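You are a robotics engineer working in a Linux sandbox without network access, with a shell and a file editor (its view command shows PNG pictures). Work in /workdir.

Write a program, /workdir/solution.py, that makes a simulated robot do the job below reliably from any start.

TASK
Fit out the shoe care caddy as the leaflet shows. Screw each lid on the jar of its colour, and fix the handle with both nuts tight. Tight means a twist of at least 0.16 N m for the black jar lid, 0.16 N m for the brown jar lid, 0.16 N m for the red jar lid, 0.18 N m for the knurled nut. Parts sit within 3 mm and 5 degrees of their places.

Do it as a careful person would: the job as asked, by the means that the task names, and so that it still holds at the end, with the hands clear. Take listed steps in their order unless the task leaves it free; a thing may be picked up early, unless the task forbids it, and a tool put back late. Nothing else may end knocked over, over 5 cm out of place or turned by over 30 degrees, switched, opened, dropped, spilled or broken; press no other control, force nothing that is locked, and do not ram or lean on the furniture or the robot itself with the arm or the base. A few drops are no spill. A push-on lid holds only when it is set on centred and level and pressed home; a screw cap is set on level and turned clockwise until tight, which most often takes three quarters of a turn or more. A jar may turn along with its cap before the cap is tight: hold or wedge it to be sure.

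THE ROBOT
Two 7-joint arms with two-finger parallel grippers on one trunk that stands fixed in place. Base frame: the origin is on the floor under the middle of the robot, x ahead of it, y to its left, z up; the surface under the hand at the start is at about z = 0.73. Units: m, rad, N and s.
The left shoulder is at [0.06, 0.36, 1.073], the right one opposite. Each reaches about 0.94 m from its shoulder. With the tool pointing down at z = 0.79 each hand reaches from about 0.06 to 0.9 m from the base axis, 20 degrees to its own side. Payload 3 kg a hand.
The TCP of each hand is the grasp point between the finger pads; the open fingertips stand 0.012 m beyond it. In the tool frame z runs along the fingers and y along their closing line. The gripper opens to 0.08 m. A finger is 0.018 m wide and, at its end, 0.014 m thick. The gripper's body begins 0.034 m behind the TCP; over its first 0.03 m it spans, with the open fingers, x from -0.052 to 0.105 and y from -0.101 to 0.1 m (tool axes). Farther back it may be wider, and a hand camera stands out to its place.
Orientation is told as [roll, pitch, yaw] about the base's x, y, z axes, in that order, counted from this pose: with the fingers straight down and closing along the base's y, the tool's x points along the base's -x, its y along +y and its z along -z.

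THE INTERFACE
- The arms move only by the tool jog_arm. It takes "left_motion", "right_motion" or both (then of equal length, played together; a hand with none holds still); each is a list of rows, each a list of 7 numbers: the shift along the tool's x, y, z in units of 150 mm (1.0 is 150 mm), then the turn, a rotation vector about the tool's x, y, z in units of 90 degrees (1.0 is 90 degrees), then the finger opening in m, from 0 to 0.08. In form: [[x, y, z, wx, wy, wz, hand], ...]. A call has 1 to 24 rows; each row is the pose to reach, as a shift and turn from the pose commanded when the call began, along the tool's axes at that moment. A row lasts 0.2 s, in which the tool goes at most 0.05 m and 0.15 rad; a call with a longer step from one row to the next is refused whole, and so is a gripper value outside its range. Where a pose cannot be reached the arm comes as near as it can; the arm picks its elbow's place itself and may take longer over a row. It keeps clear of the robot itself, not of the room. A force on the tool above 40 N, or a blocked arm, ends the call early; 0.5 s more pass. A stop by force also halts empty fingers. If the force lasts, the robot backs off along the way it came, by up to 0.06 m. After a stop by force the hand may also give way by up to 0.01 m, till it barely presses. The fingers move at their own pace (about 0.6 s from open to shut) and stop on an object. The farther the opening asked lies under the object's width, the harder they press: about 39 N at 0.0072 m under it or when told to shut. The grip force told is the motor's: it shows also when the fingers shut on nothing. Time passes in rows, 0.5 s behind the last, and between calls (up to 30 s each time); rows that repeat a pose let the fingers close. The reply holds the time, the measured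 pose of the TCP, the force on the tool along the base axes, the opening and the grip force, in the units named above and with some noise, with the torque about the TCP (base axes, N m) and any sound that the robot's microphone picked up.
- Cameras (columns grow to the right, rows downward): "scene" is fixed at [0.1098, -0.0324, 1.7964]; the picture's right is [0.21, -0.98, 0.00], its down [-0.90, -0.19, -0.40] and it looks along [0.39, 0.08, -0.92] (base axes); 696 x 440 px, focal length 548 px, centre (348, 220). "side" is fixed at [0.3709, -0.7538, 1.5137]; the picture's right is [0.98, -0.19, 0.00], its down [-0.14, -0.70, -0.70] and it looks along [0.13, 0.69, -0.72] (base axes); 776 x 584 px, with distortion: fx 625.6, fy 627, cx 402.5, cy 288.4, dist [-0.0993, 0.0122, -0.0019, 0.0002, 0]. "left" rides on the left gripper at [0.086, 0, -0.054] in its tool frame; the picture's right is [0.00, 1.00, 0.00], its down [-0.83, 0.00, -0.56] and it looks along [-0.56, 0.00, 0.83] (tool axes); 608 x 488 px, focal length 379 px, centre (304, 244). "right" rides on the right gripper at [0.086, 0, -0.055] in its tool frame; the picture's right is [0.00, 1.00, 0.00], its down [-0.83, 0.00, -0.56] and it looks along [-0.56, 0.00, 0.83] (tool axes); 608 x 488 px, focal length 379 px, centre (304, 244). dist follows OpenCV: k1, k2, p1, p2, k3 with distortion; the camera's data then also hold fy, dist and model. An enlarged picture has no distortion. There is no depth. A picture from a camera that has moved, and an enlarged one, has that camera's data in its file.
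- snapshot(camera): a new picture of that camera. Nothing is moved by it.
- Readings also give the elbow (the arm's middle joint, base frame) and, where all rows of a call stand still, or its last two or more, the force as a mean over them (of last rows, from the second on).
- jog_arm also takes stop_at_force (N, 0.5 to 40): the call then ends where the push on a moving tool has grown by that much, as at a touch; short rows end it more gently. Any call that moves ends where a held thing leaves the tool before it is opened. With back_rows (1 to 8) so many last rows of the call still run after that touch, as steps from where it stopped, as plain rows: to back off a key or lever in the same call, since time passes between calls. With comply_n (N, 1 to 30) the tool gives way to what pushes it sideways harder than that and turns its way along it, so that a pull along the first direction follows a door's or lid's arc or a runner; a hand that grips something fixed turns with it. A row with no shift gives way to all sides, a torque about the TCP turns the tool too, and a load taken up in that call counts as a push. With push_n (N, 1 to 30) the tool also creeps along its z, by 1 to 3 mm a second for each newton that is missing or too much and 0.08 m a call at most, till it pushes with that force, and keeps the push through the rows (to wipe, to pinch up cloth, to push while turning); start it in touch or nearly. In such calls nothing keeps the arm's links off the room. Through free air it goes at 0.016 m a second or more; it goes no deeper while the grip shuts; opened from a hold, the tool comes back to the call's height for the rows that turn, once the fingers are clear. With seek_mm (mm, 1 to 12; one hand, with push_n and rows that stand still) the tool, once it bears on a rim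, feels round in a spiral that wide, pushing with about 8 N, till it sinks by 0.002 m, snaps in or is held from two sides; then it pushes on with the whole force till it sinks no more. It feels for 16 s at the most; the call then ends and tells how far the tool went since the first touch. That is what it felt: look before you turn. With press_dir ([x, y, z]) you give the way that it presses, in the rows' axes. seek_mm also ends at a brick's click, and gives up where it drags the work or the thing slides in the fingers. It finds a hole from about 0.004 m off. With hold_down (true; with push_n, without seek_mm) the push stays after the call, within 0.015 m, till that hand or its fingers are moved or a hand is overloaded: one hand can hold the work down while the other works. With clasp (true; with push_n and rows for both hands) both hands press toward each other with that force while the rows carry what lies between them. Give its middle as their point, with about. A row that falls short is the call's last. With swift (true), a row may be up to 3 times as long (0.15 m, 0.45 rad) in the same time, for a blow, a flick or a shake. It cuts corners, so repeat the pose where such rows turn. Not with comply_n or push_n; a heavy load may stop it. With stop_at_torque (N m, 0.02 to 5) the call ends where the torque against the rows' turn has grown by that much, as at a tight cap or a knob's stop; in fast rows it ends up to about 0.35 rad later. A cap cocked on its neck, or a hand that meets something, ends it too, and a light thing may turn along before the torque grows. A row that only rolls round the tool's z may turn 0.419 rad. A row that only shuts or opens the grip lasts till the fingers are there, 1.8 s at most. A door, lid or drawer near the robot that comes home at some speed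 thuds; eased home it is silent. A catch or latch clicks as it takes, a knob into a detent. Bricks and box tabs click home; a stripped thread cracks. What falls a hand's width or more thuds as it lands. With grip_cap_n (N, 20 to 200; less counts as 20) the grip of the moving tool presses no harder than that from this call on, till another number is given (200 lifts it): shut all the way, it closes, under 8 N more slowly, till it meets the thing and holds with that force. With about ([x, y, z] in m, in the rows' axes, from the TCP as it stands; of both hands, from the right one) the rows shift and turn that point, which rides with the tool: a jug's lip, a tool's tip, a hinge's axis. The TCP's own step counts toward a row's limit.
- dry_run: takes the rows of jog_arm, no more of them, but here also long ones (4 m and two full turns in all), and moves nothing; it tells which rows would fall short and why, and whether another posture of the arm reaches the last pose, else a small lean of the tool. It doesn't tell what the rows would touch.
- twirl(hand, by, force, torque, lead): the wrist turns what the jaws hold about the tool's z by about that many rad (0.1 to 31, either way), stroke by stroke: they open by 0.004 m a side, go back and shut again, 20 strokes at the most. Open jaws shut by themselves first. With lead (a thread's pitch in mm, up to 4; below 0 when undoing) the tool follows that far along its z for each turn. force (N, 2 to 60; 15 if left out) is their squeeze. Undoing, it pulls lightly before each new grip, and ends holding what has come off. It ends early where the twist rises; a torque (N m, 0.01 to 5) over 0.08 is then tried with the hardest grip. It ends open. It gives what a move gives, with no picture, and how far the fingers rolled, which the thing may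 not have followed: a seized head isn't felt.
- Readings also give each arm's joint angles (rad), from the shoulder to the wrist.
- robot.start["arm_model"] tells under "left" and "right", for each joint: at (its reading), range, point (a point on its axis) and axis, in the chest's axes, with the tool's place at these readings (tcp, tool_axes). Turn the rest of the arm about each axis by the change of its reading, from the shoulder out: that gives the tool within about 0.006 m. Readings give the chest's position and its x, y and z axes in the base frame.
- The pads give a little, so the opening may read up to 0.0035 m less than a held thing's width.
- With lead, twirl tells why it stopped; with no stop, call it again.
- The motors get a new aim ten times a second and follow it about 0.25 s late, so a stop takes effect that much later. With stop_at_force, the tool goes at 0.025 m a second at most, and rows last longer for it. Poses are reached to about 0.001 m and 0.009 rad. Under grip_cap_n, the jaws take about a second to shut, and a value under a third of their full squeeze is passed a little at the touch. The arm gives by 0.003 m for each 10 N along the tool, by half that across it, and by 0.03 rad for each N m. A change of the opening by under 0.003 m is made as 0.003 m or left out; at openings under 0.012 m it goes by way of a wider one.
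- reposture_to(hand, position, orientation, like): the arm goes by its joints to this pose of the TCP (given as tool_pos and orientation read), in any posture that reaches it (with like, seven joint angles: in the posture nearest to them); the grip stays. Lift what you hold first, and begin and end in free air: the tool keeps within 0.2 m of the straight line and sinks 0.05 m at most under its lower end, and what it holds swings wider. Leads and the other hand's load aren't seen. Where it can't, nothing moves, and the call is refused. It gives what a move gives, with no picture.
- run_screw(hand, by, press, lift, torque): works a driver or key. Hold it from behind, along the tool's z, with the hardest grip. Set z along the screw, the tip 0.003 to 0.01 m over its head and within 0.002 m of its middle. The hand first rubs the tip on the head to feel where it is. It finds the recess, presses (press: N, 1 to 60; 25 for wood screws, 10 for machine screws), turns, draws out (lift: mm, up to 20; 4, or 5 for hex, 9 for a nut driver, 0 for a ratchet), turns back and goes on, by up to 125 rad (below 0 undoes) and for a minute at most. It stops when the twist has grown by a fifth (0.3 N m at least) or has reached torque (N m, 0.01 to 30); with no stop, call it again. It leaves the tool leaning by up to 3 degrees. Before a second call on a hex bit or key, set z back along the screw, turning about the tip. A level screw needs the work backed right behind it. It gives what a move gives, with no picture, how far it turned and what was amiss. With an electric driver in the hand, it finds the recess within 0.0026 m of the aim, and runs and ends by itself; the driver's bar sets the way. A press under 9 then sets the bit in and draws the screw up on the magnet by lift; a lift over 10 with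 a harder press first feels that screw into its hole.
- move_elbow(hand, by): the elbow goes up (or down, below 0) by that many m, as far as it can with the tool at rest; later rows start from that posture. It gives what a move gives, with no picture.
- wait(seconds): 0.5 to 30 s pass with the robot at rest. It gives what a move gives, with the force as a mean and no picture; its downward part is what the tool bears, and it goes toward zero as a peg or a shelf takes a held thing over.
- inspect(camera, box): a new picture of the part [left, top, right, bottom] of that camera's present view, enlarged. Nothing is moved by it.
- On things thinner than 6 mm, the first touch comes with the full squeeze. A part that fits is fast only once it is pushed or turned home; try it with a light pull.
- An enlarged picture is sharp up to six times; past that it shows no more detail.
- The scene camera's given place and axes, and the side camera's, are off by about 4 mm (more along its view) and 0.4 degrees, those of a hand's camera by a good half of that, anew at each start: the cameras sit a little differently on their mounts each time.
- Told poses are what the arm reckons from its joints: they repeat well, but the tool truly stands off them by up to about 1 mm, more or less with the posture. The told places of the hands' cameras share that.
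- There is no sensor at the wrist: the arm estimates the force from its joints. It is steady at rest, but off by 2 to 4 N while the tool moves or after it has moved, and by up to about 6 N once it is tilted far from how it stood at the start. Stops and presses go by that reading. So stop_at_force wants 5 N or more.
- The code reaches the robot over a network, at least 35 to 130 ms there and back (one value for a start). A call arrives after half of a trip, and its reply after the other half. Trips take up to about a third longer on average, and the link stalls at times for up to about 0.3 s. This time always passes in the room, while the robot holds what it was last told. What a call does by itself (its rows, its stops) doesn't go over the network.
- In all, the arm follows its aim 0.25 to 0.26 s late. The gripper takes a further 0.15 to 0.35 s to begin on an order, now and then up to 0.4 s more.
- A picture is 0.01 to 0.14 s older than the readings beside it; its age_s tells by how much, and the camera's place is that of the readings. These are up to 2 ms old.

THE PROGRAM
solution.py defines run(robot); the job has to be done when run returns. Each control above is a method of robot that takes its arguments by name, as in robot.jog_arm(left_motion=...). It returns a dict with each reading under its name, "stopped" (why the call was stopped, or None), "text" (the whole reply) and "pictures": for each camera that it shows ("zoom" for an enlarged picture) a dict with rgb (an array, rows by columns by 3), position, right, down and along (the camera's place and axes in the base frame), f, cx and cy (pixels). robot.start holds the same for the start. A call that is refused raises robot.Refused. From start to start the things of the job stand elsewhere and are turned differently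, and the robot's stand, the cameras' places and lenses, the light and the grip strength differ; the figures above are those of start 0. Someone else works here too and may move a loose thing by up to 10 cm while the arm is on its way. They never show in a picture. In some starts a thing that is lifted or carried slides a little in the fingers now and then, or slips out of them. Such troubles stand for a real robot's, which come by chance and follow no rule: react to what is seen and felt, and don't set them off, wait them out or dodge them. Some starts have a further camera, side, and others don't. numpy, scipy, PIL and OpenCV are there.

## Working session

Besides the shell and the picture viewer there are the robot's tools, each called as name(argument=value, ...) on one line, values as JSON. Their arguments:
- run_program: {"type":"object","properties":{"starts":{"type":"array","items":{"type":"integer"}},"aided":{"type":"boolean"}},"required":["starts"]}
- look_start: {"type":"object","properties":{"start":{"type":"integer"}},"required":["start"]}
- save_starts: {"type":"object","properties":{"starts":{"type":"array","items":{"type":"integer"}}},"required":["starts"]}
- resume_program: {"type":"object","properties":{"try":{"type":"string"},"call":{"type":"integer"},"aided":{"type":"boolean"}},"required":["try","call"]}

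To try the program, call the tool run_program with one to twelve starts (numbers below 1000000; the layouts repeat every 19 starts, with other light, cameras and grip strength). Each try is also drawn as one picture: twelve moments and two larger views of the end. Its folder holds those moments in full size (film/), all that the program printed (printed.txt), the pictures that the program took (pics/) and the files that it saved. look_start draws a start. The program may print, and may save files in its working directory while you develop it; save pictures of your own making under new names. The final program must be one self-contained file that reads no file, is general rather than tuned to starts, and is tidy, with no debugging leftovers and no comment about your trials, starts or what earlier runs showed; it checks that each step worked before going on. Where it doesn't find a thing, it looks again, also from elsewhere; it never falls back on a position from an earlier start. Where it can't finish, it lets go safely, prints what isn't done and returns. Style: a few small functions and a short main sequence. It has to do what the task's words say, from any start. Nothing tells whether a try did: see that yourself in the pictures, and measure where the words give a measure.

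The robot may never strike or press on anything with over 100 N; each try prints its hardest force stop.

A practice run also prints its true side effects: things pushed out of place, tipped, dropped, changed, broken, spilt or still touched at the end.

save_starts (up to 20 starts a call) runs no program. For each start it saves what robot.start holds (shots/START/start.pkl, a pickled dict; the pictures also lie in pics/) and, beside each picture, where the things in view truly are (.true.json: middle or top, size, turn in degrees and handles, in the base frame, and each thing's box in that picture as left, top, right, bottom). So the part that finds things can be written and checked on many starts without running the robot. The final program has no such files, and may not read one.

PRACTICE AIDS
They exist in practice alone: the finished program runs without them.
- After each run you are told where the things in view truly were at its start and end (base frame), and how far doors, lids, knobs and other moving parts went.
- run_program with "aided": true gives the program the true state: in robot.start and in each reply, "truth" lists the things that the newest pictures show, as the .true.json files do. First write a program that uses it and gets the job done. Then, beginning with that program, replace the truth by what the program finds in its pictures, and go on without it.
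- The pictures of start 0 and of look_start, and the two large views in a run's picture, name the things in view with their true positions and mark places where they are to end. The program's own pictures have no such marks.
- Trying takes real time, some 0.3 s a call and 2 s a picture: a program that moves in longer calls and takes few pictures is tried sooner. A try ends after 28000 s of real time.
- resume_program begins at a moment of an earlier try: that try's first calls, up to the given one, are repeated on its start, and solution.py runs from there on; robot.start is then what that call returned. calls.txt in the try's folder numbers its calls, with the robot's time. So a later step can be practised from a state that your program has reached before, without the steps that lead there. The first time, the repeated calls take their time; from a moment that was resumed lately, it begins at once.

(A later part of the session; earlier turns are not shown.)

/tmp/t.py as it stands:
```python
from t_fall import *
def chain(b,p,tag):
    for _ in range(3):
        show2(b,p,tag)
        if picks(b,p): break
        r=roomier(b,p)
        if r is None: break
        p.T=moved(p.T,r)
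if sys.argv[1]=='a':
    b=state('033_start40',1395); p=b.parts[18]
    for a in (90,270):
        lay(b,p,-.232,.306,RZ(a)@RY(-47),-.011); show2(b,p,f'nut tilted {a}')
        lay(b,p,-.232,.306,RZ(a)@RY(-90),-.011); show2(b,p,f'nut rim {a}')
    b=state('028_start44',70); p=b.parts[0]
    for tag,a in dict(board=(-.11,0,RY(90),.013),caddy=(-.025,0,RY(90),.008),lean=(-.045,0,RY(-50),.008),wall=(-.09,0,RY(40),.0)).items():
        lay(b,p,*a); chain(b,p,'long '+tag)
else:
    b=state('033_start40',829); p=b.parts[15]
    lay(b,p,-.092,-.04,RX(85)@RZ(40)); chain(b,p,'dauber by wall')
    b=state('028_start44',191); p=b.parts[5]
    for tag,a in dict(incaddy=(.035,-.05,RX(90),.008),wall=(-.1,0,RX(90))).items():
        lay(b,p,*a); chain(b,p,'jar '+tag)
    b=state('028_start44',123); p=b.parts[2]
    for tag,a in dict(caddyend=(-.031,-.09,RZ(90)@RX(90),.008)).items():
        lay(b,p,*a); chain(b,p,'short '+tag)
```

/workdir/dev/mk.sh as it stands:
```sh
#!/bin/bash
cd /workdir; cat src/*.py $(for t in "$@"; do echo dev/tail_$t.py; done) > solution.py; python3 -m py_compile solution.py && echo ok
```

```bash
cd /workdir; grep -E "TEST|height" runs/038_start106/log.txt | cut -c1-260; sed -n 1,30p runs/038_start106/log.txt | cut -c1-220
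```

```text
   height 0.0
TEST 20 0.16 F [-1.1  1.2 16.4] turned 0.03 Tz 0.04 -0.16 -0.16 stopped in row 4 (left hand): the torque grew by the amount asked; the commanded pose is now the measured one
   height 0.1
TEST 20 0.2 F [-1.3  1.4 17.6] turned 0.45 Tz 0.15 -0.03 -0.02 stopped in row 13 (left hand): the torque grew by the amount asked; the commanded pose is now the measured one
   height 0.1
TEST 20 0.24 F [-0.8  1.  17. ] turned 0.03 Tz 0.0 0.14 0.13 stopped in row 4 (left hand): the torque grew by the amount asked; the commanded pose is now the measured one
   height -0.0
TEST 20 0.28 F [-2.5  1.5 17.1] turned 0.5 Tz 0.08 0.11 0.01 None
   height -0.1
TEST 20 0.32 F [-2.6  4.5 11.7] turned 0.51 Tz 0.16 0.19 0.09 None
   height -0.0
TEST 20 0.36 F [-1.3  1.2 17.6] turned 0.11 Tz 0.07 0.15 0.15 stopped in row 5 (left hand): the torque grew by the amount asked; the commanded pose is now the measured one
   height -0.1
TEST 20 0.4 F [-0.5  0.7 16.6] turned 0.5 Tz 0.05 0.16 0.05 None
   height -0.1
TEST 9 0.16 F [-0.2  4.2  2.4] turned 0.11 Tz 0.05 0.07 0.07 stopped in row 5 (left hand): the torque grew by the amount asked; the commanded pose is now the measured one
   height -0.2
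TEST 9 0.22 F [-0.4 -0.5  8.5] turned 0.51 Tz 0.16 0.22 0.11 None
   height -0.2
TEST 30 0.35 F [-0.3  0.7 23.2] turned 0.5 Tz 0.08 0.14 0.01 None
   height -0.2
TEST 30 0.45 F [-2.9  1.8 25.6] turned 0.07 Tz 0.0 0.21 0.21 stopped in row 4 (left hand): the torque grew by the amount asked; the commanded pose is now the measured one
   height -0.2
 #371 look left
 #372 jog_a l t=617 [489.4  45.6 837.3] [-0.   -0.   -1.45] F [0 1 1] op=62.4  
 #373 jog_a l t=618 [488.9  45.8 809.6] [-0.   -0.   -1.45] F [0 1 1] op=62.4  
[-1.4405 -1.568  -1.6955 -1.823  -1.9505]
 #374 jog_a l t=620 [489.8  45.8 808.4] [-0.   -0.   -1.44] F [0 2 1] op=62.4  
 #375 look left
   fit CADDY n=1 r=2 share=0.82 [-0.  -0.1  0.  -0.6  0.2 -0.5]
   fit LID n=1 r=4 share=0.74 [-0.   0.1  0.1 -0.  -0.4 -0. ]
   fit LID n=1 r=6 share=0.73 [-0.   0.1  0.1  0.9 -2.6  0. ]
   height 0.0
 #376 jog_a l t=622 [489.7  45.3 808.6] [-0.   -0.   -1.44] F [-5  4 15] op=54.5  
 #377 jog_a l t=624 [489.7  45.3 808.5] [ 0.   -0.   -1.44] F [-1  3 18] op=54.5  
 #378 jog_a l t=625 [489.4  44.8 808.4] [ 0.01 -0.   -1.47] F [-1  1  1] Tz -0.16 op=54.5  stopped in row 4 (left hand): the torque grew by the amount asked; the commanded pose is now the measured one
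 #379 wait r t=627 [ 329.6 -660.  1119.9] [0. 0. 0.] F [-1  0  0] op=79.9  
TEST 20 0.16 F [-1.1  1.2 16.4] turned 0.03 Tz 0.04 -0.16 -0.16 stopped in row 4 (left hand): the torque grew by the amount asked; the commanded pose is now the measured one
 #380 jog_a l t=630 [489.4  46.2 808.2] [ 0.    0.   -1.44] F [-1  0  0] op=62.4  
 #381 look left
   fit CADDY n=1 r=2 share=0.84 [ 0.  -0.1  0.  -0.4  0.1 -0.2]
   fit LID n=1 r=4 share=0.72 [ 0.1 -0.4  0.1  0.2 -0.6  0. ]
   fit LID n=1 r=6 share=0.72 [ 0.2 -0.5  0.   0.5 -3.6 -0. ]
   height 0.1
 #382 jog_a l t=632 [489.6  45.1 807.8] [ 0.    0.   -1.44] F [-5  4 15] op=54.5  
 #383 jog_a l t=634 [489.7  45.1 807.7] [ 0.   -0.   -1.44] F [-2  2 18] op=54.5  
 #384 jog_a l t=638 [489.4  44.5 807.7] [ 0.   -0.   -1.89] F [0 1 0] Tz -0.03 op=54.5  stopped in row 13 (left hand): the torque grew by the amount asked; the commanded pose is now the measured one
 #385 wait r t=641 [ 329.6 -660.  1120. ] [0. 0. 0.] F [-1 -1  1] op=79.9  
TEST 20 0.2 F [-1.3  1.4 17.6] turned 0.45 Tz 0.15 -0.03 -0.02 stopped in row 13 (left hand): the torque grew by the amount asked; the commanded pose is now the measured one
 #386 jog_a l t=644 [490.3  45.6 808.6] [-0.   -0.   -1.44] F [-1  0  0] op=63.4  
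 #387 look left
   fit CADDY n=1 r=2 share=0.83 [-0.2  0.2 -0.  -0.4 -0.   0.4]
   fit LID n=1 r=4 share=0.80 [-0.5 -0.9 -0.   0.1 -0.1 -0. ]
```

```bash
cd /workdir; grep -E "TEST|stopped" runs/038_start106/log.txt | grep -v "torque grew" | cut -c1-260; for r in 012 013 014 015 016 017 018 019; do echo "== $r"; ls runs/${r}_start0; wc -l runs/${r}_start0/log.txt; done 2>&1 | tr '\n' ' '
```

```text
TEST 20 0.28 F [-2.5  1.5 17.1] turned 0.5 Tz 0.08 0.11 0.01 None
 #400 jog_a l t=670 [488.7  44.5 805. ] [ 0.01  0.   -1.44] F [-2  0  2] op=64.7  stopped in row 2 (left hand): the force on the tool passed its limit at 40 N (the readings are from after the 
TEST 20 0.32 F [-2.6  4.5 11.7] turned 0.51 Tz 0.16 0.19 0.09 None
TEST 20 0.4 F [-0.5  0.7 16.6] turned 0.5 Tz 0.05 0.16 0.05 None
 #418 jog_a l t=709 [492.2  49.4 805.4] [ 0.01 -0.   -1.44] F [1 0 0] op=54.8  stopped in row 2 (left hand): the force on the tool passed its limit at 40 N (the readings are from after the 
TEST 9 0.22 F [-0.4 -0.5  8.5] turned 0.51 Tz 0.16 0.22 0.11 None
TEST 30 0.35 F [-0.3  0.7 23.2] turned 0.5 Tz 0.08 0.14 0.01 None
 #434 jog_a l t=744 [493.1  49.3 804.9] [ 0.01 -0.   -1.95] F [0 0 1] op=62.4  stopped in row 3 (left hand): the force on the tool passed its limit at 40 N (the readings are from after the 
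== 012 calls.txt film film.png log.txt pics printed.txt solution.py state.pkl 58 runs/012_start0/log.txt == 013 calls.txt film film.png log.txt pics printed.txt solution.py state.pkl 45 runs/013_start0/log.txt == 014 calls.txt film film.png log.txt pics printed.txt solution.py state.pkl 34 runs/014_start0/log.txt == 015 calls.txt film film.png log.txt pics printed.txt solution.py state.pkl 41 runs/015_start0/log.txt == 016 calls.txt film film.png log.txt pics printed.txt solution.py 22 runs/016_start0/log.txt == 017 calls.txt film film.png log.txt pics printed.txt solution.py state.pkl 35 runs/017_start0/log.txt == 018 calls.txt film film.png log.txt pics printed.txt solution.py state.pkl 59 runs/018_start0/log.txt == 019 calls.txt film film.png log.txt pics printed.txt solution.py state.pkl 27 runs/019_start0/log.txt 
```

```bash
cd /workdir; sed -n 30,200p runs/038_start106/log.txt | grep -v "fit \|look\|wait" | cut -c1-150
```

```text
   height 0.1
 #388 jog_a l t=646 [490.   44.4 808.5] [ 0.   -0.   -1.44] F [-5  3 15] op=54.5  
 #389 jog_a l t=648 [490.   44.4 808.5] [ 0.   -0.   -1.44] F [-1  1 17] op=54.5  
 #390 jog_a l t=649 [490.3  44.7 808. ] [ 0.   -0.   -1.47] F [-1  0  1] Tz 0.14 op=54.5  stopped in row 4 (left hand): the torque grew by the amount 
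TEST 20 0.24 F [-0.8  1.  17. ] turned 0.03 Tz 0.0 0.14 0.13 stopped in row 4 (left hand): the torque grew by the amount asked; the commanded pose is 
 #392 jog_a l t=654 [488.9  44.2 808.4] [ 0.   -0.   -1.44] F [-2  0  1] op=62.7  
   height -0.0
 #394 jog_a l t=656 [490.   44.1 808.2] [ 0.   -0.   -1.44] F [-6  3 15] op=54.8  
 #395 jog_a l t=658 [490.2  44.1 808. ] [ 0.   -0.01 -1.44] F [-4  2 18] op=54.8  
 #396 jog_a l t=663 [489.6  43.5 807.6] [ 0.   -0.01 -1.94] F [-3  0 20] Tz 0.11 op=54.5  
TEST 20 0.28 F [-2.5  1.5 17.1] turned 0.5 Tz 0.08 0.11 0.01 None
 #398 jog_a l t=669 [489.7  43.9 805.1] [ 0.    0.   -1.45] F [ 0 -1  9] op=62.4  
   height -0.1
 #400 jog_a l t=670 [488.7  44.5 805. ] [ 0.01  0.   -1.44] F [-2  0  2] op=64.7  stopped in row 2 (left hand): the force on the tool passed its limit
 #401 jog_a l t=672 [490.8  44.9 804.6] [ 0.02 -0.   -1.44] F [-3  3 21] op=54.8  
 #402 jog_a l t=677 [489.9  43.9 804.6] [ 0.02 -0.   -1.95] F [-3  2 20] Tz 0.19 op=54.8  
TEST 20 0.32 F [-2.6  4.5 11.7] turned 0.51 Tz 0.16 0.19 0.09 None
 #404 jog_a l t=682 [488.1  44.1 805.1] [ 0.   -0.   -1.44] F [ 0 -3  8] op=62.7  
   height -0.0
 #406 jog_a l t=685 [491.3  45.3 805. ] [ 0.    0.   -1.44] F [-3  3 23] op=54.8  
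 #407 jog_a l t=686 [491.4  45.3 805. ] [ 0.    0.   -1.44] F [-2 -2 26] op=54.8  
 #408 jog_a l t=688 [491.4  47.2 805.3] [ 0.   -0.   -1.56] F [ 0 -1  0] Tz 0.15 op=54.8  stopped in row 5 (left hand): the torque grew by the amount 
TEST 20 0.36 F [-1.3  1.2 17.6] turned 0.11 Tz 0.07 0.15 0.15 stopped in row 5 (left hand): the torque grew by the amount asked; the commanded pose is
 #410 jog_a l t=693 [491.7  45.3 808.4] [-0.    0.   -1.44] F [ 0  0 -1] op=62.7  
   height -0.1
 #412 jog_a l t=696 [491.9  46.4 807.9] [-0.   -0.   -1.44] F [-4  3 13] op=54.5  
 #413 jog_a l t=697 [491.9  46.4 807.8] [ 0.   -0.   -1.44] F [-1  1 16] op=54.5  
 #414 jog_a l t=702 [491.9  46.4 807.5] [ 0.   -0.   -1.94] F [ 0  1 17] Tz 0.16 op=54.5  
TEST 20 0.4 F [-0.5  0.7 16.6] turned 0.5 Tz 0.05 0.16 0.05 None
 #416 jog_a l t=707 [491.3  46.8 805.3] [ 0.   -0.   -1.45] F [ 0 -2  8] op=63.4  
   height -0.1
 #418 jog_a l t=709 [492.2  49.4 805.4] [ 0.01 -0.   -1.44] F [1 0 0] op=54.8  stopped in row 2 (left hand): the force on the tool passed its limit at
 #419 jog_a l t=711 [493.3  49.9 805. ] [ 0.01 -0.   -1.44] F [ 0  3 10] op=54.8  
 #420 jog_a l t=713 [492.9  49.7 805.1] [ 0.01 -0.   -1.55] F [0 1 2] Tz 0.07 op=54.8  stopped in row 5 (left hand): the torque grew by the amount ask
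TEST 9 0.16 F [-0.2  4.2  2.4] turned 0.11 Tz 0.05 0.07 0.07 stopped in row 5 (left hand): the torque grew by the amount asked; the commanded pose is 
 #422 jog_a l t=718 [490.8  47.6 808.8] [-0.01 -0.   -1.44] F [1 1 2] op=62.7  
   height -0.2
 #424 jog_a l t=720 [494.   47.5 808.5] [-0.01 -0.   -1.44] F [0 2 8] op=54.8  
 #425 jog_a l t=722 [493.9  47.6 808.5] [-0.01 -0.   -1.44] F [ 1  0 10] op=54.8  
 #426 jog_a l t=725 [493.7  47.1 808.2] [-0.   -0.   -1.95] F [-3  2 11] Tz 0.22 op=54.8  
TEST 9 0.22 F [-0.4 -0.5  8.5] turned 0.51 Tz 0.16 0.22 0.11 None
 #428 jog_a l t=730 [492.7  49.  805.2] [ 0.   -0.   -1.44] F [0 1 0] op=62.7  
   height -0.2
 #430 jog_a l t=733 [493.7  48.7 805.3] [ 0.   -0.   -1.44] F [-7  7 24] op=54.5  
 #431 jog_a l t=734 [493.6  48.7 805.3] [ 0.01 -0.01 -1.44] F [ 0  2 24] op=54.5  
 #432 jog_a l t=740 [493.3  49.  805.3] [ 0.01 -0.   -1.94] F [-3  0 23] Tz 0.14 op=54.5  
TEST 30 0.35 F [-0.3  0.7 23.2] turned 0.5 Tz 0.08 0.14 0.01 None
 #434 jog_a l t=744 [493.1  49.3 804.9] [ 0.01 -0.   -1.95] F [0 0 1] op=62.4  stopped in row 3 (left hand): the force on the tool passed its limit at
   height -0.2
 #436 jog_a l t=748 [492.1  48.1 807.7] [ 0.   -0.   -1.44] F [-3  1 20] op=54.5  
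 #437 jog_a l t=750 [492.2  47.9 807.6] [ 0.   -0.   -1.44] F [-2  2 26] op=54.5  
 #438 jog_a l t=751 [493.   48.2 807.7] [-0.   -0.   -1.51] F [-1  1  3] Tz 0.21 op=54.5  stopped in row 4 (left hand): the torque grew by the amount 
TEST 30 0.45 F [-2.9  1.8 25.6] turned 0.07 Tz 0.0 0.21 0.21 stopped in row 4 (left hand): the torque grew by the amount asked; the commanded pose is 
 #440 jog_a l t=756 [491.7  49.8 808.6] [ 0.   -0.   -1.45] F [-1  0  0] op=62.4  
   height -0.2
```

```bash
cd /workdir; for r in 015 016 017 018; do echo "== $r"; cut -c1-190 runs/${r}_start0/log.txt | head -60; done
```

```text
== 015
start   lid [535.3  29.4 794.5] 0.79 inhand [ 1.1  0.2 17.3] F=[ 0. -0.  1.] Mz=-0.04 op=54.4 stopped in row 7 (left hand): the force on th jar [0.534, 0.029] -154.0 lid 0.8 rel 184.0 long [
back    lid [534.7  29.5 794.3] 0.78 inhand [-1.6  0.7 19.6] F=[1. 0. 0.] Mz=0.02 op=68.4  
shut    lid [535.1  30.  794.2] 0.83 inhand [-1.7 -0.  19.6] F=[0. 1. 0.] Mz=-0.08 op=54.4  
turned  lid [536.4  29.5 793.5] 0.87 inhand [-1.4  0.1 19.2] F=[-1.  0. 19.] Mz=-0.15 op=54.4  jar [0.535, 0.029] -155.0 lid 0.799 rel 87.0 long [0.571, -0.01] -90.0
        yaw 0.51
unload  lid [536.2  29.5 793.5] 0.87 inhand [-1.4  0.  19.2] F=[ 3. -1.  7.] Mz=-0.13 op=54.4  
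back    lid [536.   28.7 793.2] 0.78 inhand [-1.   1.7 19.9] F=[ 1. -1. -0.] Mz=-0.10 op=68.4  
shut    lid [537.2  29.8 793.1] 0.82 inhand [-1.1  0.  19.9] F=[ 1. -1. -0.] Mz=-0.05 op=54.4  
turned  lid [538.5  29.7 792.4] 0.85 inhand [-1.   0.1 19.7] F=[-2.  0. 19.] Mz=0.13 op=54.4  jar [0.537, 0.029] -156.0 lid 0.798 rel 351.0 long [0.571, -0.01] -90.0
        yaw 0.51
unload  lid [538.5  29.7 792.5] 0.84 inhand [-1.   0.1 19.7] F=[ 2. -1.  7.] Mz=0.11 op=54.4  
back    lid [537.9  29.6 792. ] 0.75 inhand [-1.7  0.8 19.4] F=[1. 0. 0.] Mz=-0.03 op=68.4  
shut    lid [538.5  30.  792. ] 0.80 inhand [-1.7  0.  19.4] F=[1. 0. 0.] Mz=-0.04 op=54.4  
turned  lid [539.4  29.7 791.3] 0.86 inhand [-1.4  0.1 19.1] F=[-1.  0. 19.] Mz=-0.10 op=54.4  jar [0.538, 0.029] -156.0 lid 0.797 rel 254.0 long [0.571, -0.01] -90.0
        yaw 0.5
unload  lid [539.3  29.8 791.3] 0.86 inhand [-1.5  0.1 19.1] F=[ 2. -1.  8.] Mz=-0.13 op=54.4  
back    lid [538.5  30.  790.9] 0.77 inhand [-2.3  0.8 19.7] F=[ 0. -0. -0.] Mz=-0.09 op=67.3  
shut    lid [539.5  30.1 791.2] 0.80 inhand [-1.3  0.  20.8] F=[-0.  0.  2.] Mz=-0.03 op=54.4  
turned  lid [540.4  29.8 790.2] 0.84 inhand [-1.   0.1 20.5] F=[-0.  2. 17.] Mz=-0.10 op=54.4  jar [0.539, 0.029] -157.0 lid 0.796 rel 158.0 long [0.571, -0.009] -90.0
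        yaw 0.51
unload  lid [540.3  29.8 790.3] 0.84 inhand [-1.   0.1 20.5] F=[4. 1. 6.] Mz=-0.11 op=54.4  
back    lid [539.5  29.9 790. ] 0.77 inhand [-2.   0.6 19.9] F=[0. 0. 2.] Mz=0.02 op=68.4  
shut    lid [539.9  30.1 790. ] 0.81 inhand [-2.  0. 20.] F=[0. 0. 1.] Mz=0.00 op=54.4  
turned  lid [541.6  30.1 789.2] 0.83 inhand [-1.8  0.1 19.8] F=[-2. -0. 16.] Mz=-0.01 op=54.4  jar [0.541, 0.03] -158.0 lid 0.795 rel 62.0 long [0.571, -0.009] -90.0
        yaw 0.5
unload  lid [541.5  30.  789.3] 0.83 inhand [-1.7  0.1 19.7] F=[-0.  0.  8.] Mz=-0.05 op=54.4  
back    lid [541.2  30.7 789. ] 0.74 inhand [-1.8 -0.1 20. ] F=[1. 2. 1.] Mz=0.03 op=68.4  
shut    lid [541.2  30.5 788.8] 0.77 inhand [-1.9 -0.1 20. ] F=[1. 1. 0.] Mz=0.04 op=54.4  
turned  lid [542.8  29.9 788.7] 0.79 inhand [-1.5  0.1 19.6] F=[-2.  2. 21.] Mz=-0.16 op=54.4  jar [0.542, 0.03] 155.0 lid 0.794 rel 12.0 long [0.571, -0.009] -90.0
        yaw 0.51
unload  lid [542.2  30.2 788.6] 0.81 inhand [-1.6  0.1 19.6] F=[2. 0. 7.] Mz=-0.24 op=54.4  
back    lid [541.7  30.6 788.1] 0.69 inhand [-1.4  0.5 19.9] F=[1. 2. 1.] Mz=-0.18 op=68.4  
shut    lid [542.2  30.7 788.3] 0.72 inhand [-1.1  0.  19.7] F=[1. 2. 1.] Mz=-0.19 op=54.4  
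turned  lid [543.2  30.8 788.5] 0.71 inhand [-1.3  0.  19.7] F=[-1. -0.  2.] Mz=-0.09 op=54.4 stopped in row 3 (left hand): the torque grew jar [0.543, 0.03] 147.0 lid 0.795 rel 12.0 long [0
        yaw 2.06
unload  lid [543.2  30.8 788.6] 0.72 inhand [-1.2  0.  19.6] F=[-0.  0.  1.] Mz=-0.11 op=54.4  
back    lid [543.4  30.9 788.4] 0.68 inhand [ 0.   0.6 19.7] F=[ 0.  1. -1.] Mz=-0.23 op=68.4  
shut    lid [543.7  31.  788.5] 0.70 inhand [ 0.1 -0.1 19.6] F=[ 0.  0. -1.] Mz=-0.22 op=54.4  
turned  lid [544.1  31.2 788.4] 0.76 inhand [ 0.1 -0.  19.6] F=[0. 2. 3.] Mz=-0.15 op=54.4 stopped in row 3 (left hand): the torque grew jar [0.544, 0.031] 138.0 lid 0.794 rel 11.0 long [0.5
        yaw 2.03
unload  lid [544.1  31.3 788.4] 0.72 inhand [ 0.1 -0.1 19.6] F=[1. 2. 1.] Mz=-0.16 op=54.4  
== 016
jar [0.539, 0.026] 136.0 rel 11.0 long [0.571, -0.008] -90.0
air 0.03 [np.float64(0.68), np.float64(0.06), np.float64(0.08), np.float64(0.16)]
air 0.06 [np.float64(0.14), np.float64(0.66), np.float64(1.21), np.float64(0.74)]
air 0.1 [np.float64(1.2), np.float64(1.21), np.float64(1.2), np.float64(1.2)]
air 0.15 [np.float64(1.2), np.float64(1.21), np.float64(1.2), np.float64(1.2)]
10 0.1 0.32 True 2 -0.09 1.3 [] 
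10 0.15 0.05 True 1 0.1 0.8 [] 
10 0.2 0.5 False 12 0.05 0.7 [] jar [0.538, 0.025] 86.0 rel 12.0 long [0.571, -0.008] -90.0
20 0.1 0.04 True 1 -0.16 0.1 [] 
20 0.15 0.13 True 2 -0.04 0.9 [] 
20 0.2 0.11 True 0 -0.1 0.3 [] 
20 0.25 0.1 True 0 -0.03 0.1 [] 
20 0.3 0.2 True 1 -0.13 0.8 [] 
20 0.35 0.49 False 20 0.16 4.3 [] jar [0.539, 0.024] 24.0 rel 12.0 long [0.571, -0.008] -90.0
30 0.1 0.02 True 3 0.0 1.6 [] 
30 0.15 0.07 True 1 -0.25 0.2 [] 
30 0.2 0.05 True 0 -0.18 -1.0 [] 
30 0.25 0.13 True 4 -0.04 0.0 [] 
30 0.3 0.27 True 0 -0.03 0.0 [] 
30 0.35 0.26 True 1 -0.12 0.5 [] 
30 0.4 0.1 True 4 0.13 2.0 [] 
30 0.5 0.48 False 30 0.35 4.3 [] jar [0.538, 0.022] -47.0 rel 4.0 long [0.571, -0.009] -90.0
== 017
== sponge 1.5338217980533915 right 0.527417183
  take [ 724.  -301.   780.     0.     0.  -855.2] put [ 538.3 -112.9  805.5   -1.4    0.1 1572.9]
sponge seen 0.74 [ 0.9 -0.5 -1.   0.6 -0.1  4.7]
 down [ 0.2 -0.2 -0.8 -3.2  1.  -3. ] t=245.0 F=[-0.1 -0.6  0.8] M=[ 0.18 -0.12  0.05] open=71.8 grip=0.0 stop=None
 shut [-0.  -0.3  0.8 -2.8 -4.  -3. ] t=246.7 F=[ 0.9 -0.8  4.7] M=[ 0.14  0.07 -0.09] open=33.3 grip=39.1 stop=None
 in hand 0.43 [-0.1  0.2  0.7 -0.6 14.  -1. ] t=247.9 F=[ 0.8 -0.9  0.8] M=[ 0.05 -0.13 -0.04] open=33.3 grip=38.6 stop=None
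 in hand 0.45 [-0.1 -0.4  0.7  6.  14.3  7.7] t=254.2 F=[ 1.  -1.8  1. ] M=[ 0.25 -0.12 -0.02] open=33.3 grip=38.7 stop=None
 in hand 0.44 [-0.1  1.   0.7  0.7 14.7 -0.9] t=255.9 F=[ 0.6 -1.8  1.1] M=[ 0.1   0.1  -0.03] open=33.3 grip=38.9 stop=None
 caddy 0.83 [-0.2 -0.7  0.1  0.5 -0.4  1.5]
 put [-0.7 -0.1  0.1  0.9 -0.2  5. ] t=262.2 F=[ 0.7 -1.4  1.6] M=[0.17 0.07 0.04] open=33.3 grip=38.5 stop=None
 final 0.81 [-0.3 -0.2  0.6 -3.4  2.9 30.3]
== brush 1.7264432574729875 right 1.1035758629999999
  take [ 591.  -391.   786.5    0.     0.    87.3] put [ 603.1  -61.8  805.5   -1.4    0.1 1572.9]
brush seen 0.91 [ 0.3 -0.4  0.9 -0.8  0.4  1.7]
 down [-0.1  0.4 -1.  -3.7 -1.5 -4.2] t=276.1 F=[ 0.1 -0.8  2. ] M=[ 0.16 -0.21  0.18] open=64.4 grip=0.1 stop=None
 shut [-0.2  0.4 -1.  -3.7 -1.5 -4.2] t=278.1 F=[-0.2 -1.4  1.8] M=[ 0.2  -0.25  0.11] open=47.4 grip=39.1 stop=None
 in hand 0.9 [ 0.3  0.1 -0.9  2.1  1.8 -4.9] t=279.3 F=[ 0.7 -2.1 -1.2] M=[ 0.29  0.02 -0.2 ] open=47.4 grip=38.6 stop=None
 in hand 0.86 [ 0.2  0.3 -0.9 -1.2  0.7 -3.6] t=283.4 F=[ 0.2 -1.4  0.2] M=[ 0.17 -0.18  0.04] open=47.4 grip=38.4 stop=None
 in hand 0.86 [ 0.1  0.2 -1.   0.3 -1.5 -4.3] t=285.1 F=[ 0.2 -1.2 -0.5] M=[ 0.05 -0.21 -0.11] open=47.4 grip=38.7 stop=None
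 caddy 0.85 [-0.2 -0.5  0.  -0.6 -0.3  2.1]
 put [ 0.3 -0.9  0.7 -0.6 -6.2 -2. ] t=291.3 F=[ 0.9 -1.1  1.9] M=[ 0.03  0.09 -0.04] open=47.4 grip=38.5 stop=None
 final 0.88 [ 0.3 -0.9  1.3 -5.5  8.  -0.8]
== dauber block 3.4345434080601343 right 0.5276158130000002
  take [ 558.  -254.   790.5  157.  -157.  1565.1] put [  602.9    76.2   807.   -156.9  -158.5 -1563. ]
dauber block seen 0.86 [ 0.2 -0.9  0.6 -0.5  0.   2.7]
 down [-0.1  0.4 -0.7  0.2  1.3  6.7] t=305.1 F=[-0.3 -1.6  2.6] M=[-0.02 -0.2   0.14] open=64.4 grip=0.0 stop=None
 shut [-0.1  0.2 -0.8  0.2  1.3  6.7] t=307.1 F=[-0.5 -1.8  2.6] M=[ 0.01 -0.23  0.13] open=0.0 grip=27.2 stop=None
 in hand 0.44 [-0.  -0.9  1.5 13.8 -3.3  5.4] t=308.2 F=[-0.5 -0.6  0.3] M=[-0.15 -0.24 -0.25] open=0.0 grip=27.3 stop=None
 in hand 0.37 [ 0.2 -0.2  0.5 -4.5  2.9 -3.9] t=315.6 F=[ 0.2 -0.5  0.7] M=[ 0.06 -0.18 -0.13] open=0.0 grip=27.4 stop=None
 in hand 0.46 [-0.7  1.3 -1.5 16.2 10.2 -2.2] t=317.3 F=[-0.4 -0.2  2.1] M=[ 0.19 -0.12  0.06] open=0.0 grip=27.3 stop=None
 caddy 0.79 [ 0.4 -0.1  0.5  0.4  0.6  0.2]
 put [-0.2  0.  -0.   2.1 -0.9  1.9] t=322.4 F=[-0.8 -1.2  1.4] M=[ 0.32 -0.2  -0.02] open=0.0 grip=27.3 stop=None
 final 0.45 [  0.7  -0.5  -1.5 -13.2  11.6  -5.2]
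== black dauber 1.5309361234605174 left 2.6451171970000003
  take [ 388.  -234.   825.     0.     0.   523.6] put [ 602.7  109.2  846.4   -1.4    1.  2620.1]
== 018
== dauber block 3.407801684180981 right 0.724017879
  take [ 584.  -345.   790.5  152.  -159.8 1515.3] put [  602.9    76.2   807.   -156.9  -158.5 -1563. ]
dauber block seen 0.95 [ 0.5 -1.  -0.2  0.   0.  -1. ]
 down [-0.2 -0.1 -0.8  2.2  0.6 -4.3] t=342.2 F=[-0.8 -1.2  2.1] M=[ 0.13 -0.23 -0.14] open=64.4 grip=0.1 stop=None
 shut [-0.2 -0.1 -0.7  2.2  0.6 -4.3] t=344.0 F=[-0.6 -1.4  2. ] M=[ 0.21 -0.1  -0.12] open=47.7 grip=38.9 stop=None
 in hand 0.94 [-0.2  0.1 -0.6  1.5 -0.3 -4.3] t=345.1 F=[-0.2 -1.4 -0.5] M=[ 0.08 -0.03 -0.33] open=47.7 grip=39.2 stop=None
 in hand 0.91 [-0.1  0.1 -0.5  2.4  0.9 -4.6] t=352.6 F=[ 0.5 -1.   0. ] M=[ 0.19  0.07 -0.02] open=47.7 grip=39.2 stop=None
 in hand 0.85 [-0.1  0.  -0.6  4.1  0.9 -5.3] t=354.3 F=[-0.8 -0.3 -0.9] M=[ 0.1  -0.24 -0.06] open=47.7 grip=38.9 stop=None
 caddy 0.75 [ 0.4 -0.3  0.6  1.1  0.5 -0.2]
 put [ 0.1 -0.1 -0.1 -0.8  3.8 -1.5] t=360.4 F=[ 0.2 -0.5  1.3] M=[ 0.23  0.06 -0.01] open=47.7 grip=38.9 stop=None
 final 0.9 [ 0.2  0.1  0.1 -4.1 -0.5 -2.1]
== black dauber 1.530924667533823 left 2.472157581
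  take [ 388.  -234.   825.     0.     0.   523.6] put [ 602.7  109.2  846.4   -1.4    1.  2620.1]
black dauber seen 0.77 [   1.1    0.2    0.3    0.1    0.5 -112.2]
 down [-0.1 -0.5  0.3 -8.4  3.7 -4.9] t=381.7 F=[-0.2  0.7  1.6] M=[-0.24 -0.09  0.12] open=37.4 grip=0.1 stop=None
 shut [ 0.1 -0.3  0.3 -8.4  3.7 -4.9] t=383.5 F=[0.  0.7 1.8] M=[-0.26 -0.04  0.09] open=21.8 grip=39.5 stop=None
 in hand 0.79 [ -1.2   0.7  -1.8  -8.  -34.9   3.2] t=384.6 F=[ 0.5 -0.3  0. ] M=[-0.09 -0.04 -0.3 ] open=21.8 grip=39.2 stop=None
 in hand 0.73 [-0.   0.6 -0.2 -6.9 -0.2 -1.2] t=393.3 F=[ 1.5 -0.2 -0.3] M=[0.11 0.19 0.01] open=21.8 grip=39.3 stop=None
 in hand 0.78 [ 1.7  0.6 -2.  -5.7 -7.4  5.5] t=395.0 F=[-0.8  1.7  0.7] M=[-0.15 -0.1   0.  ] open=21.8 grip=38.8 stop=None
 caddy 0.85 [-0.2 -0.8 -0.2 -1.2 -0.1  2.1]
 block 0.912074509913062 [ 0.1  0.   1.6  0.7  0.8 -0.5]
 put [ 0.3 -0.2 -2.8 -2.1 -0.4  1.5] t=401.8 F=[1.7 0.  3.3] M=[ 0.09  0.26 -0.2 ] open=21.8 grip=39.1 stop=stopped in row 10 (left hand): the force on the tool changed by as much as was ask
 final 0.77 [  1.1  -1.1   0.4  -8.2 -10.3  -1.7]
== brown dauber 1.5365186086084475 left 2.523840991
  take [ 388.  -289.   825.     0.     0.   523.6] put [ 602.8   76.2  846.4   -1.3   -0.2 1049.3]
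brown dauber seen 0.8 [  1.    0.1   0.4  -0.6   0.1 -37.2]
 down [-0.8 -0.2  0.5 -5.9  0.5 -2.9] t=421.6 F=[0.8 1.2 2.2] M=[-0.19  0.04  0.06] open=38.1 grip=0.1 stop=None
 shut [-0.8 -0.2  0.6 -5.   1.  -2.9] t=423.4 F=[0.9 1.  2.3] M=[-0.16  0.06  0.03] open=22.2 grip=39.3 stop=None
 in hand 0.72 [-0.2  0.1 -0.7  0.3 -4.2 -0.1] t=424.6 F=[ 0.9  0.6 -1.2] M=[-0.04  0.09 -0.11] open=22.2 grip=39.0 stop=None
 in hand 0.67 [-0.4  0.1  0.1  3.6  5.1 -1. ] t=428.7 F=[-1.3  0.5  0.6] M=[-0.1  -0.08  0.01] open=22.2 grip=39.1 stop=None
 in hand 0.75 [-0.7  0.1 -0.2  3.4 -3.  -0.1] t=430.3 F=[0.2 0.6 0.9] M=[-0.02 -0.03 -0.06] open=22.2 grip=39.4 stop=None
 caddy 0.77 [-0.1 -0.5  0.  -0.  -0.4  2.1]
 block 0.7890122919801169 [-0.1 -0.1  1.4  1.9  1.6 -5.3]
 put [ 0.1 -0.1 -2.7 -2.4 -3.3  3.3] t=437.1 F=[ 1.2 -0.3  0. ] M=[-0.11  0.03 -0.11] open=22.2 grip=39.2 stop=stopped in row 10 (left hand): the force on the tool changed by as much as was 
 final 0.76 [-0.3 -0.6  0.1 -9.5  1.3 -1.9]
== red dauber 1.5453085925404821 left 2.8304910089999993
  take [ 388.  -344.   825.     0.     0.   523.6] put [ 602.9   43.2  846.4   -1.3   -0.2 1049.3]
red dauber seen 0.81 [0.6 0.2 1.3 0.2 0.5 2.5]
 down [ 0.   0.4 -0.5 -3.  -0.9 -0.7] t=452.2 F=[1.9 1.8 2.5] M=[-0.27  0.19 -0.06] open=38.1 grip=0.0 stop=None
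 shut [ 0.   0.5 -0.5 -3.  -0.9 -0.7] t=454.0 F=[2.  1.9 2.3] M=[-0.27  0.19 -0.02] open=22.2 grip=38.8 stop=None
 in hand 0.75 [ -1.1  -0.5  -1.6   7.7 -26.8   2.4] t=455.2 F=[-0.4 -0.2 -0.8] M=[ 0.1   0.09 -0.09] open=22.2 grip=39.0 stop=None
 in hand 0.76 [-0.2 -0.5  0.2  7.2  5.7 -2. ] t=459.3 F=[0.5 0.2 1.4] M=[ 0.04  0.09 -0.08] open=22.2 grip=39.2 stop=None
 in hand 0.8 [ -1.6  -0.4  -0.7   9.7 -21.1   0.7] t=461.0 F=[-1.   0.9  0.1] M=[ 0.03 -0.02 -0.08] open=22.2 grip=38.8 stop=None
 caddy 0.78 [-0.  -0.7  0.5 -1.3 -0.6  1.9]
 block 0.8234711268248511 [ 0.1 -0.1  1.8  2.9 -0.3 -5. ]
 put [ 0.1 -0.2 -2.6 -5.4 -1.9 -0.6] t=467.8 F=[1.  0.1 0.9] M=[ 0.09  0.2  -0.12] open=22.2 grip=39.4 stop=stopped in row 10 (left hand): the force on the tool changed by as much as was ask
 final 0.67 [ -0.9  -1.7   3.6 -10.8   8.3  -8. ]
== handle 1.5306257856143684 right 0.42991335500000005
  take [ 385.    -9.   755.     0.     0.  1570.8] put [ 568.5   -9.3  872.7   -1.4    0.1 1572.9]
handle seen 0.83 [ 0.4 -0.8 -0.3  0.2  0.1  3.4]
 down [ 0.7 -0.6  0.5 -5.4  2.1 -4.1] t=485.7 F=[ 0.5 -0.3  1.6] M=[-0.02 -0.02 -0.05] open=41.8 grip=0.1 stop=None
 shut [ 0.6 -0.6  0.6 -7.4  0.1 -4.1] t=487.5 F=[-1.7 -1.5  3.1] M=[ 0.52 -0.23  0.14] open=25.2 grip=39.1 stop=None
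 in hand 0.91 [ 0.   0.2  0.7  0.6 -2.4 -3.4] t=488.7 F=[-0.7 -1.4  0.3] M=[ 0.09 -0.24  0.04] open=25.2 grip=38.8 stop=None
 in hand 0.88 [ 0.1  0.1  0.3  0.4 13.7 -6.9] t=492.2 F=[-0.6 -0.6  0.5] M=[-0.11 -0.06 -0.06] open=25.2 grip=38.3 stop=None
 in hand 0.82 [ 0.   0.2  0.8  0.7 -0.5 -3.3] t=493.9 F=[-0.2 -1.6  0.1] M=[ 0.28 -0.22 -0.04] open=25.2 grip=38.9 stop=None
 caddy 0.83 [ 0.1 -1.   0.8 -1.4  0.5  0.7]
 put [-0.3  0.3 -0.1 -3.  -4.6  1.3] t=500.6 F=[-0.1 -1.2  1.8] M=[0.21 0.04 0.07] open=25.2 grip=38.9 stop=stopped in row 10 (right hand): the force on the tool changed by as much as was as
 final 0.81 [-0.3 -1.4 -0.2 10.  23.7  2.8]
== nut inf None 0.3421460819999993
```

```bash
cd /workdir; rm -f dev/resume.txt; dev/mk.sh log; cp -r src /tmp/src_037
```

```text
ok
```

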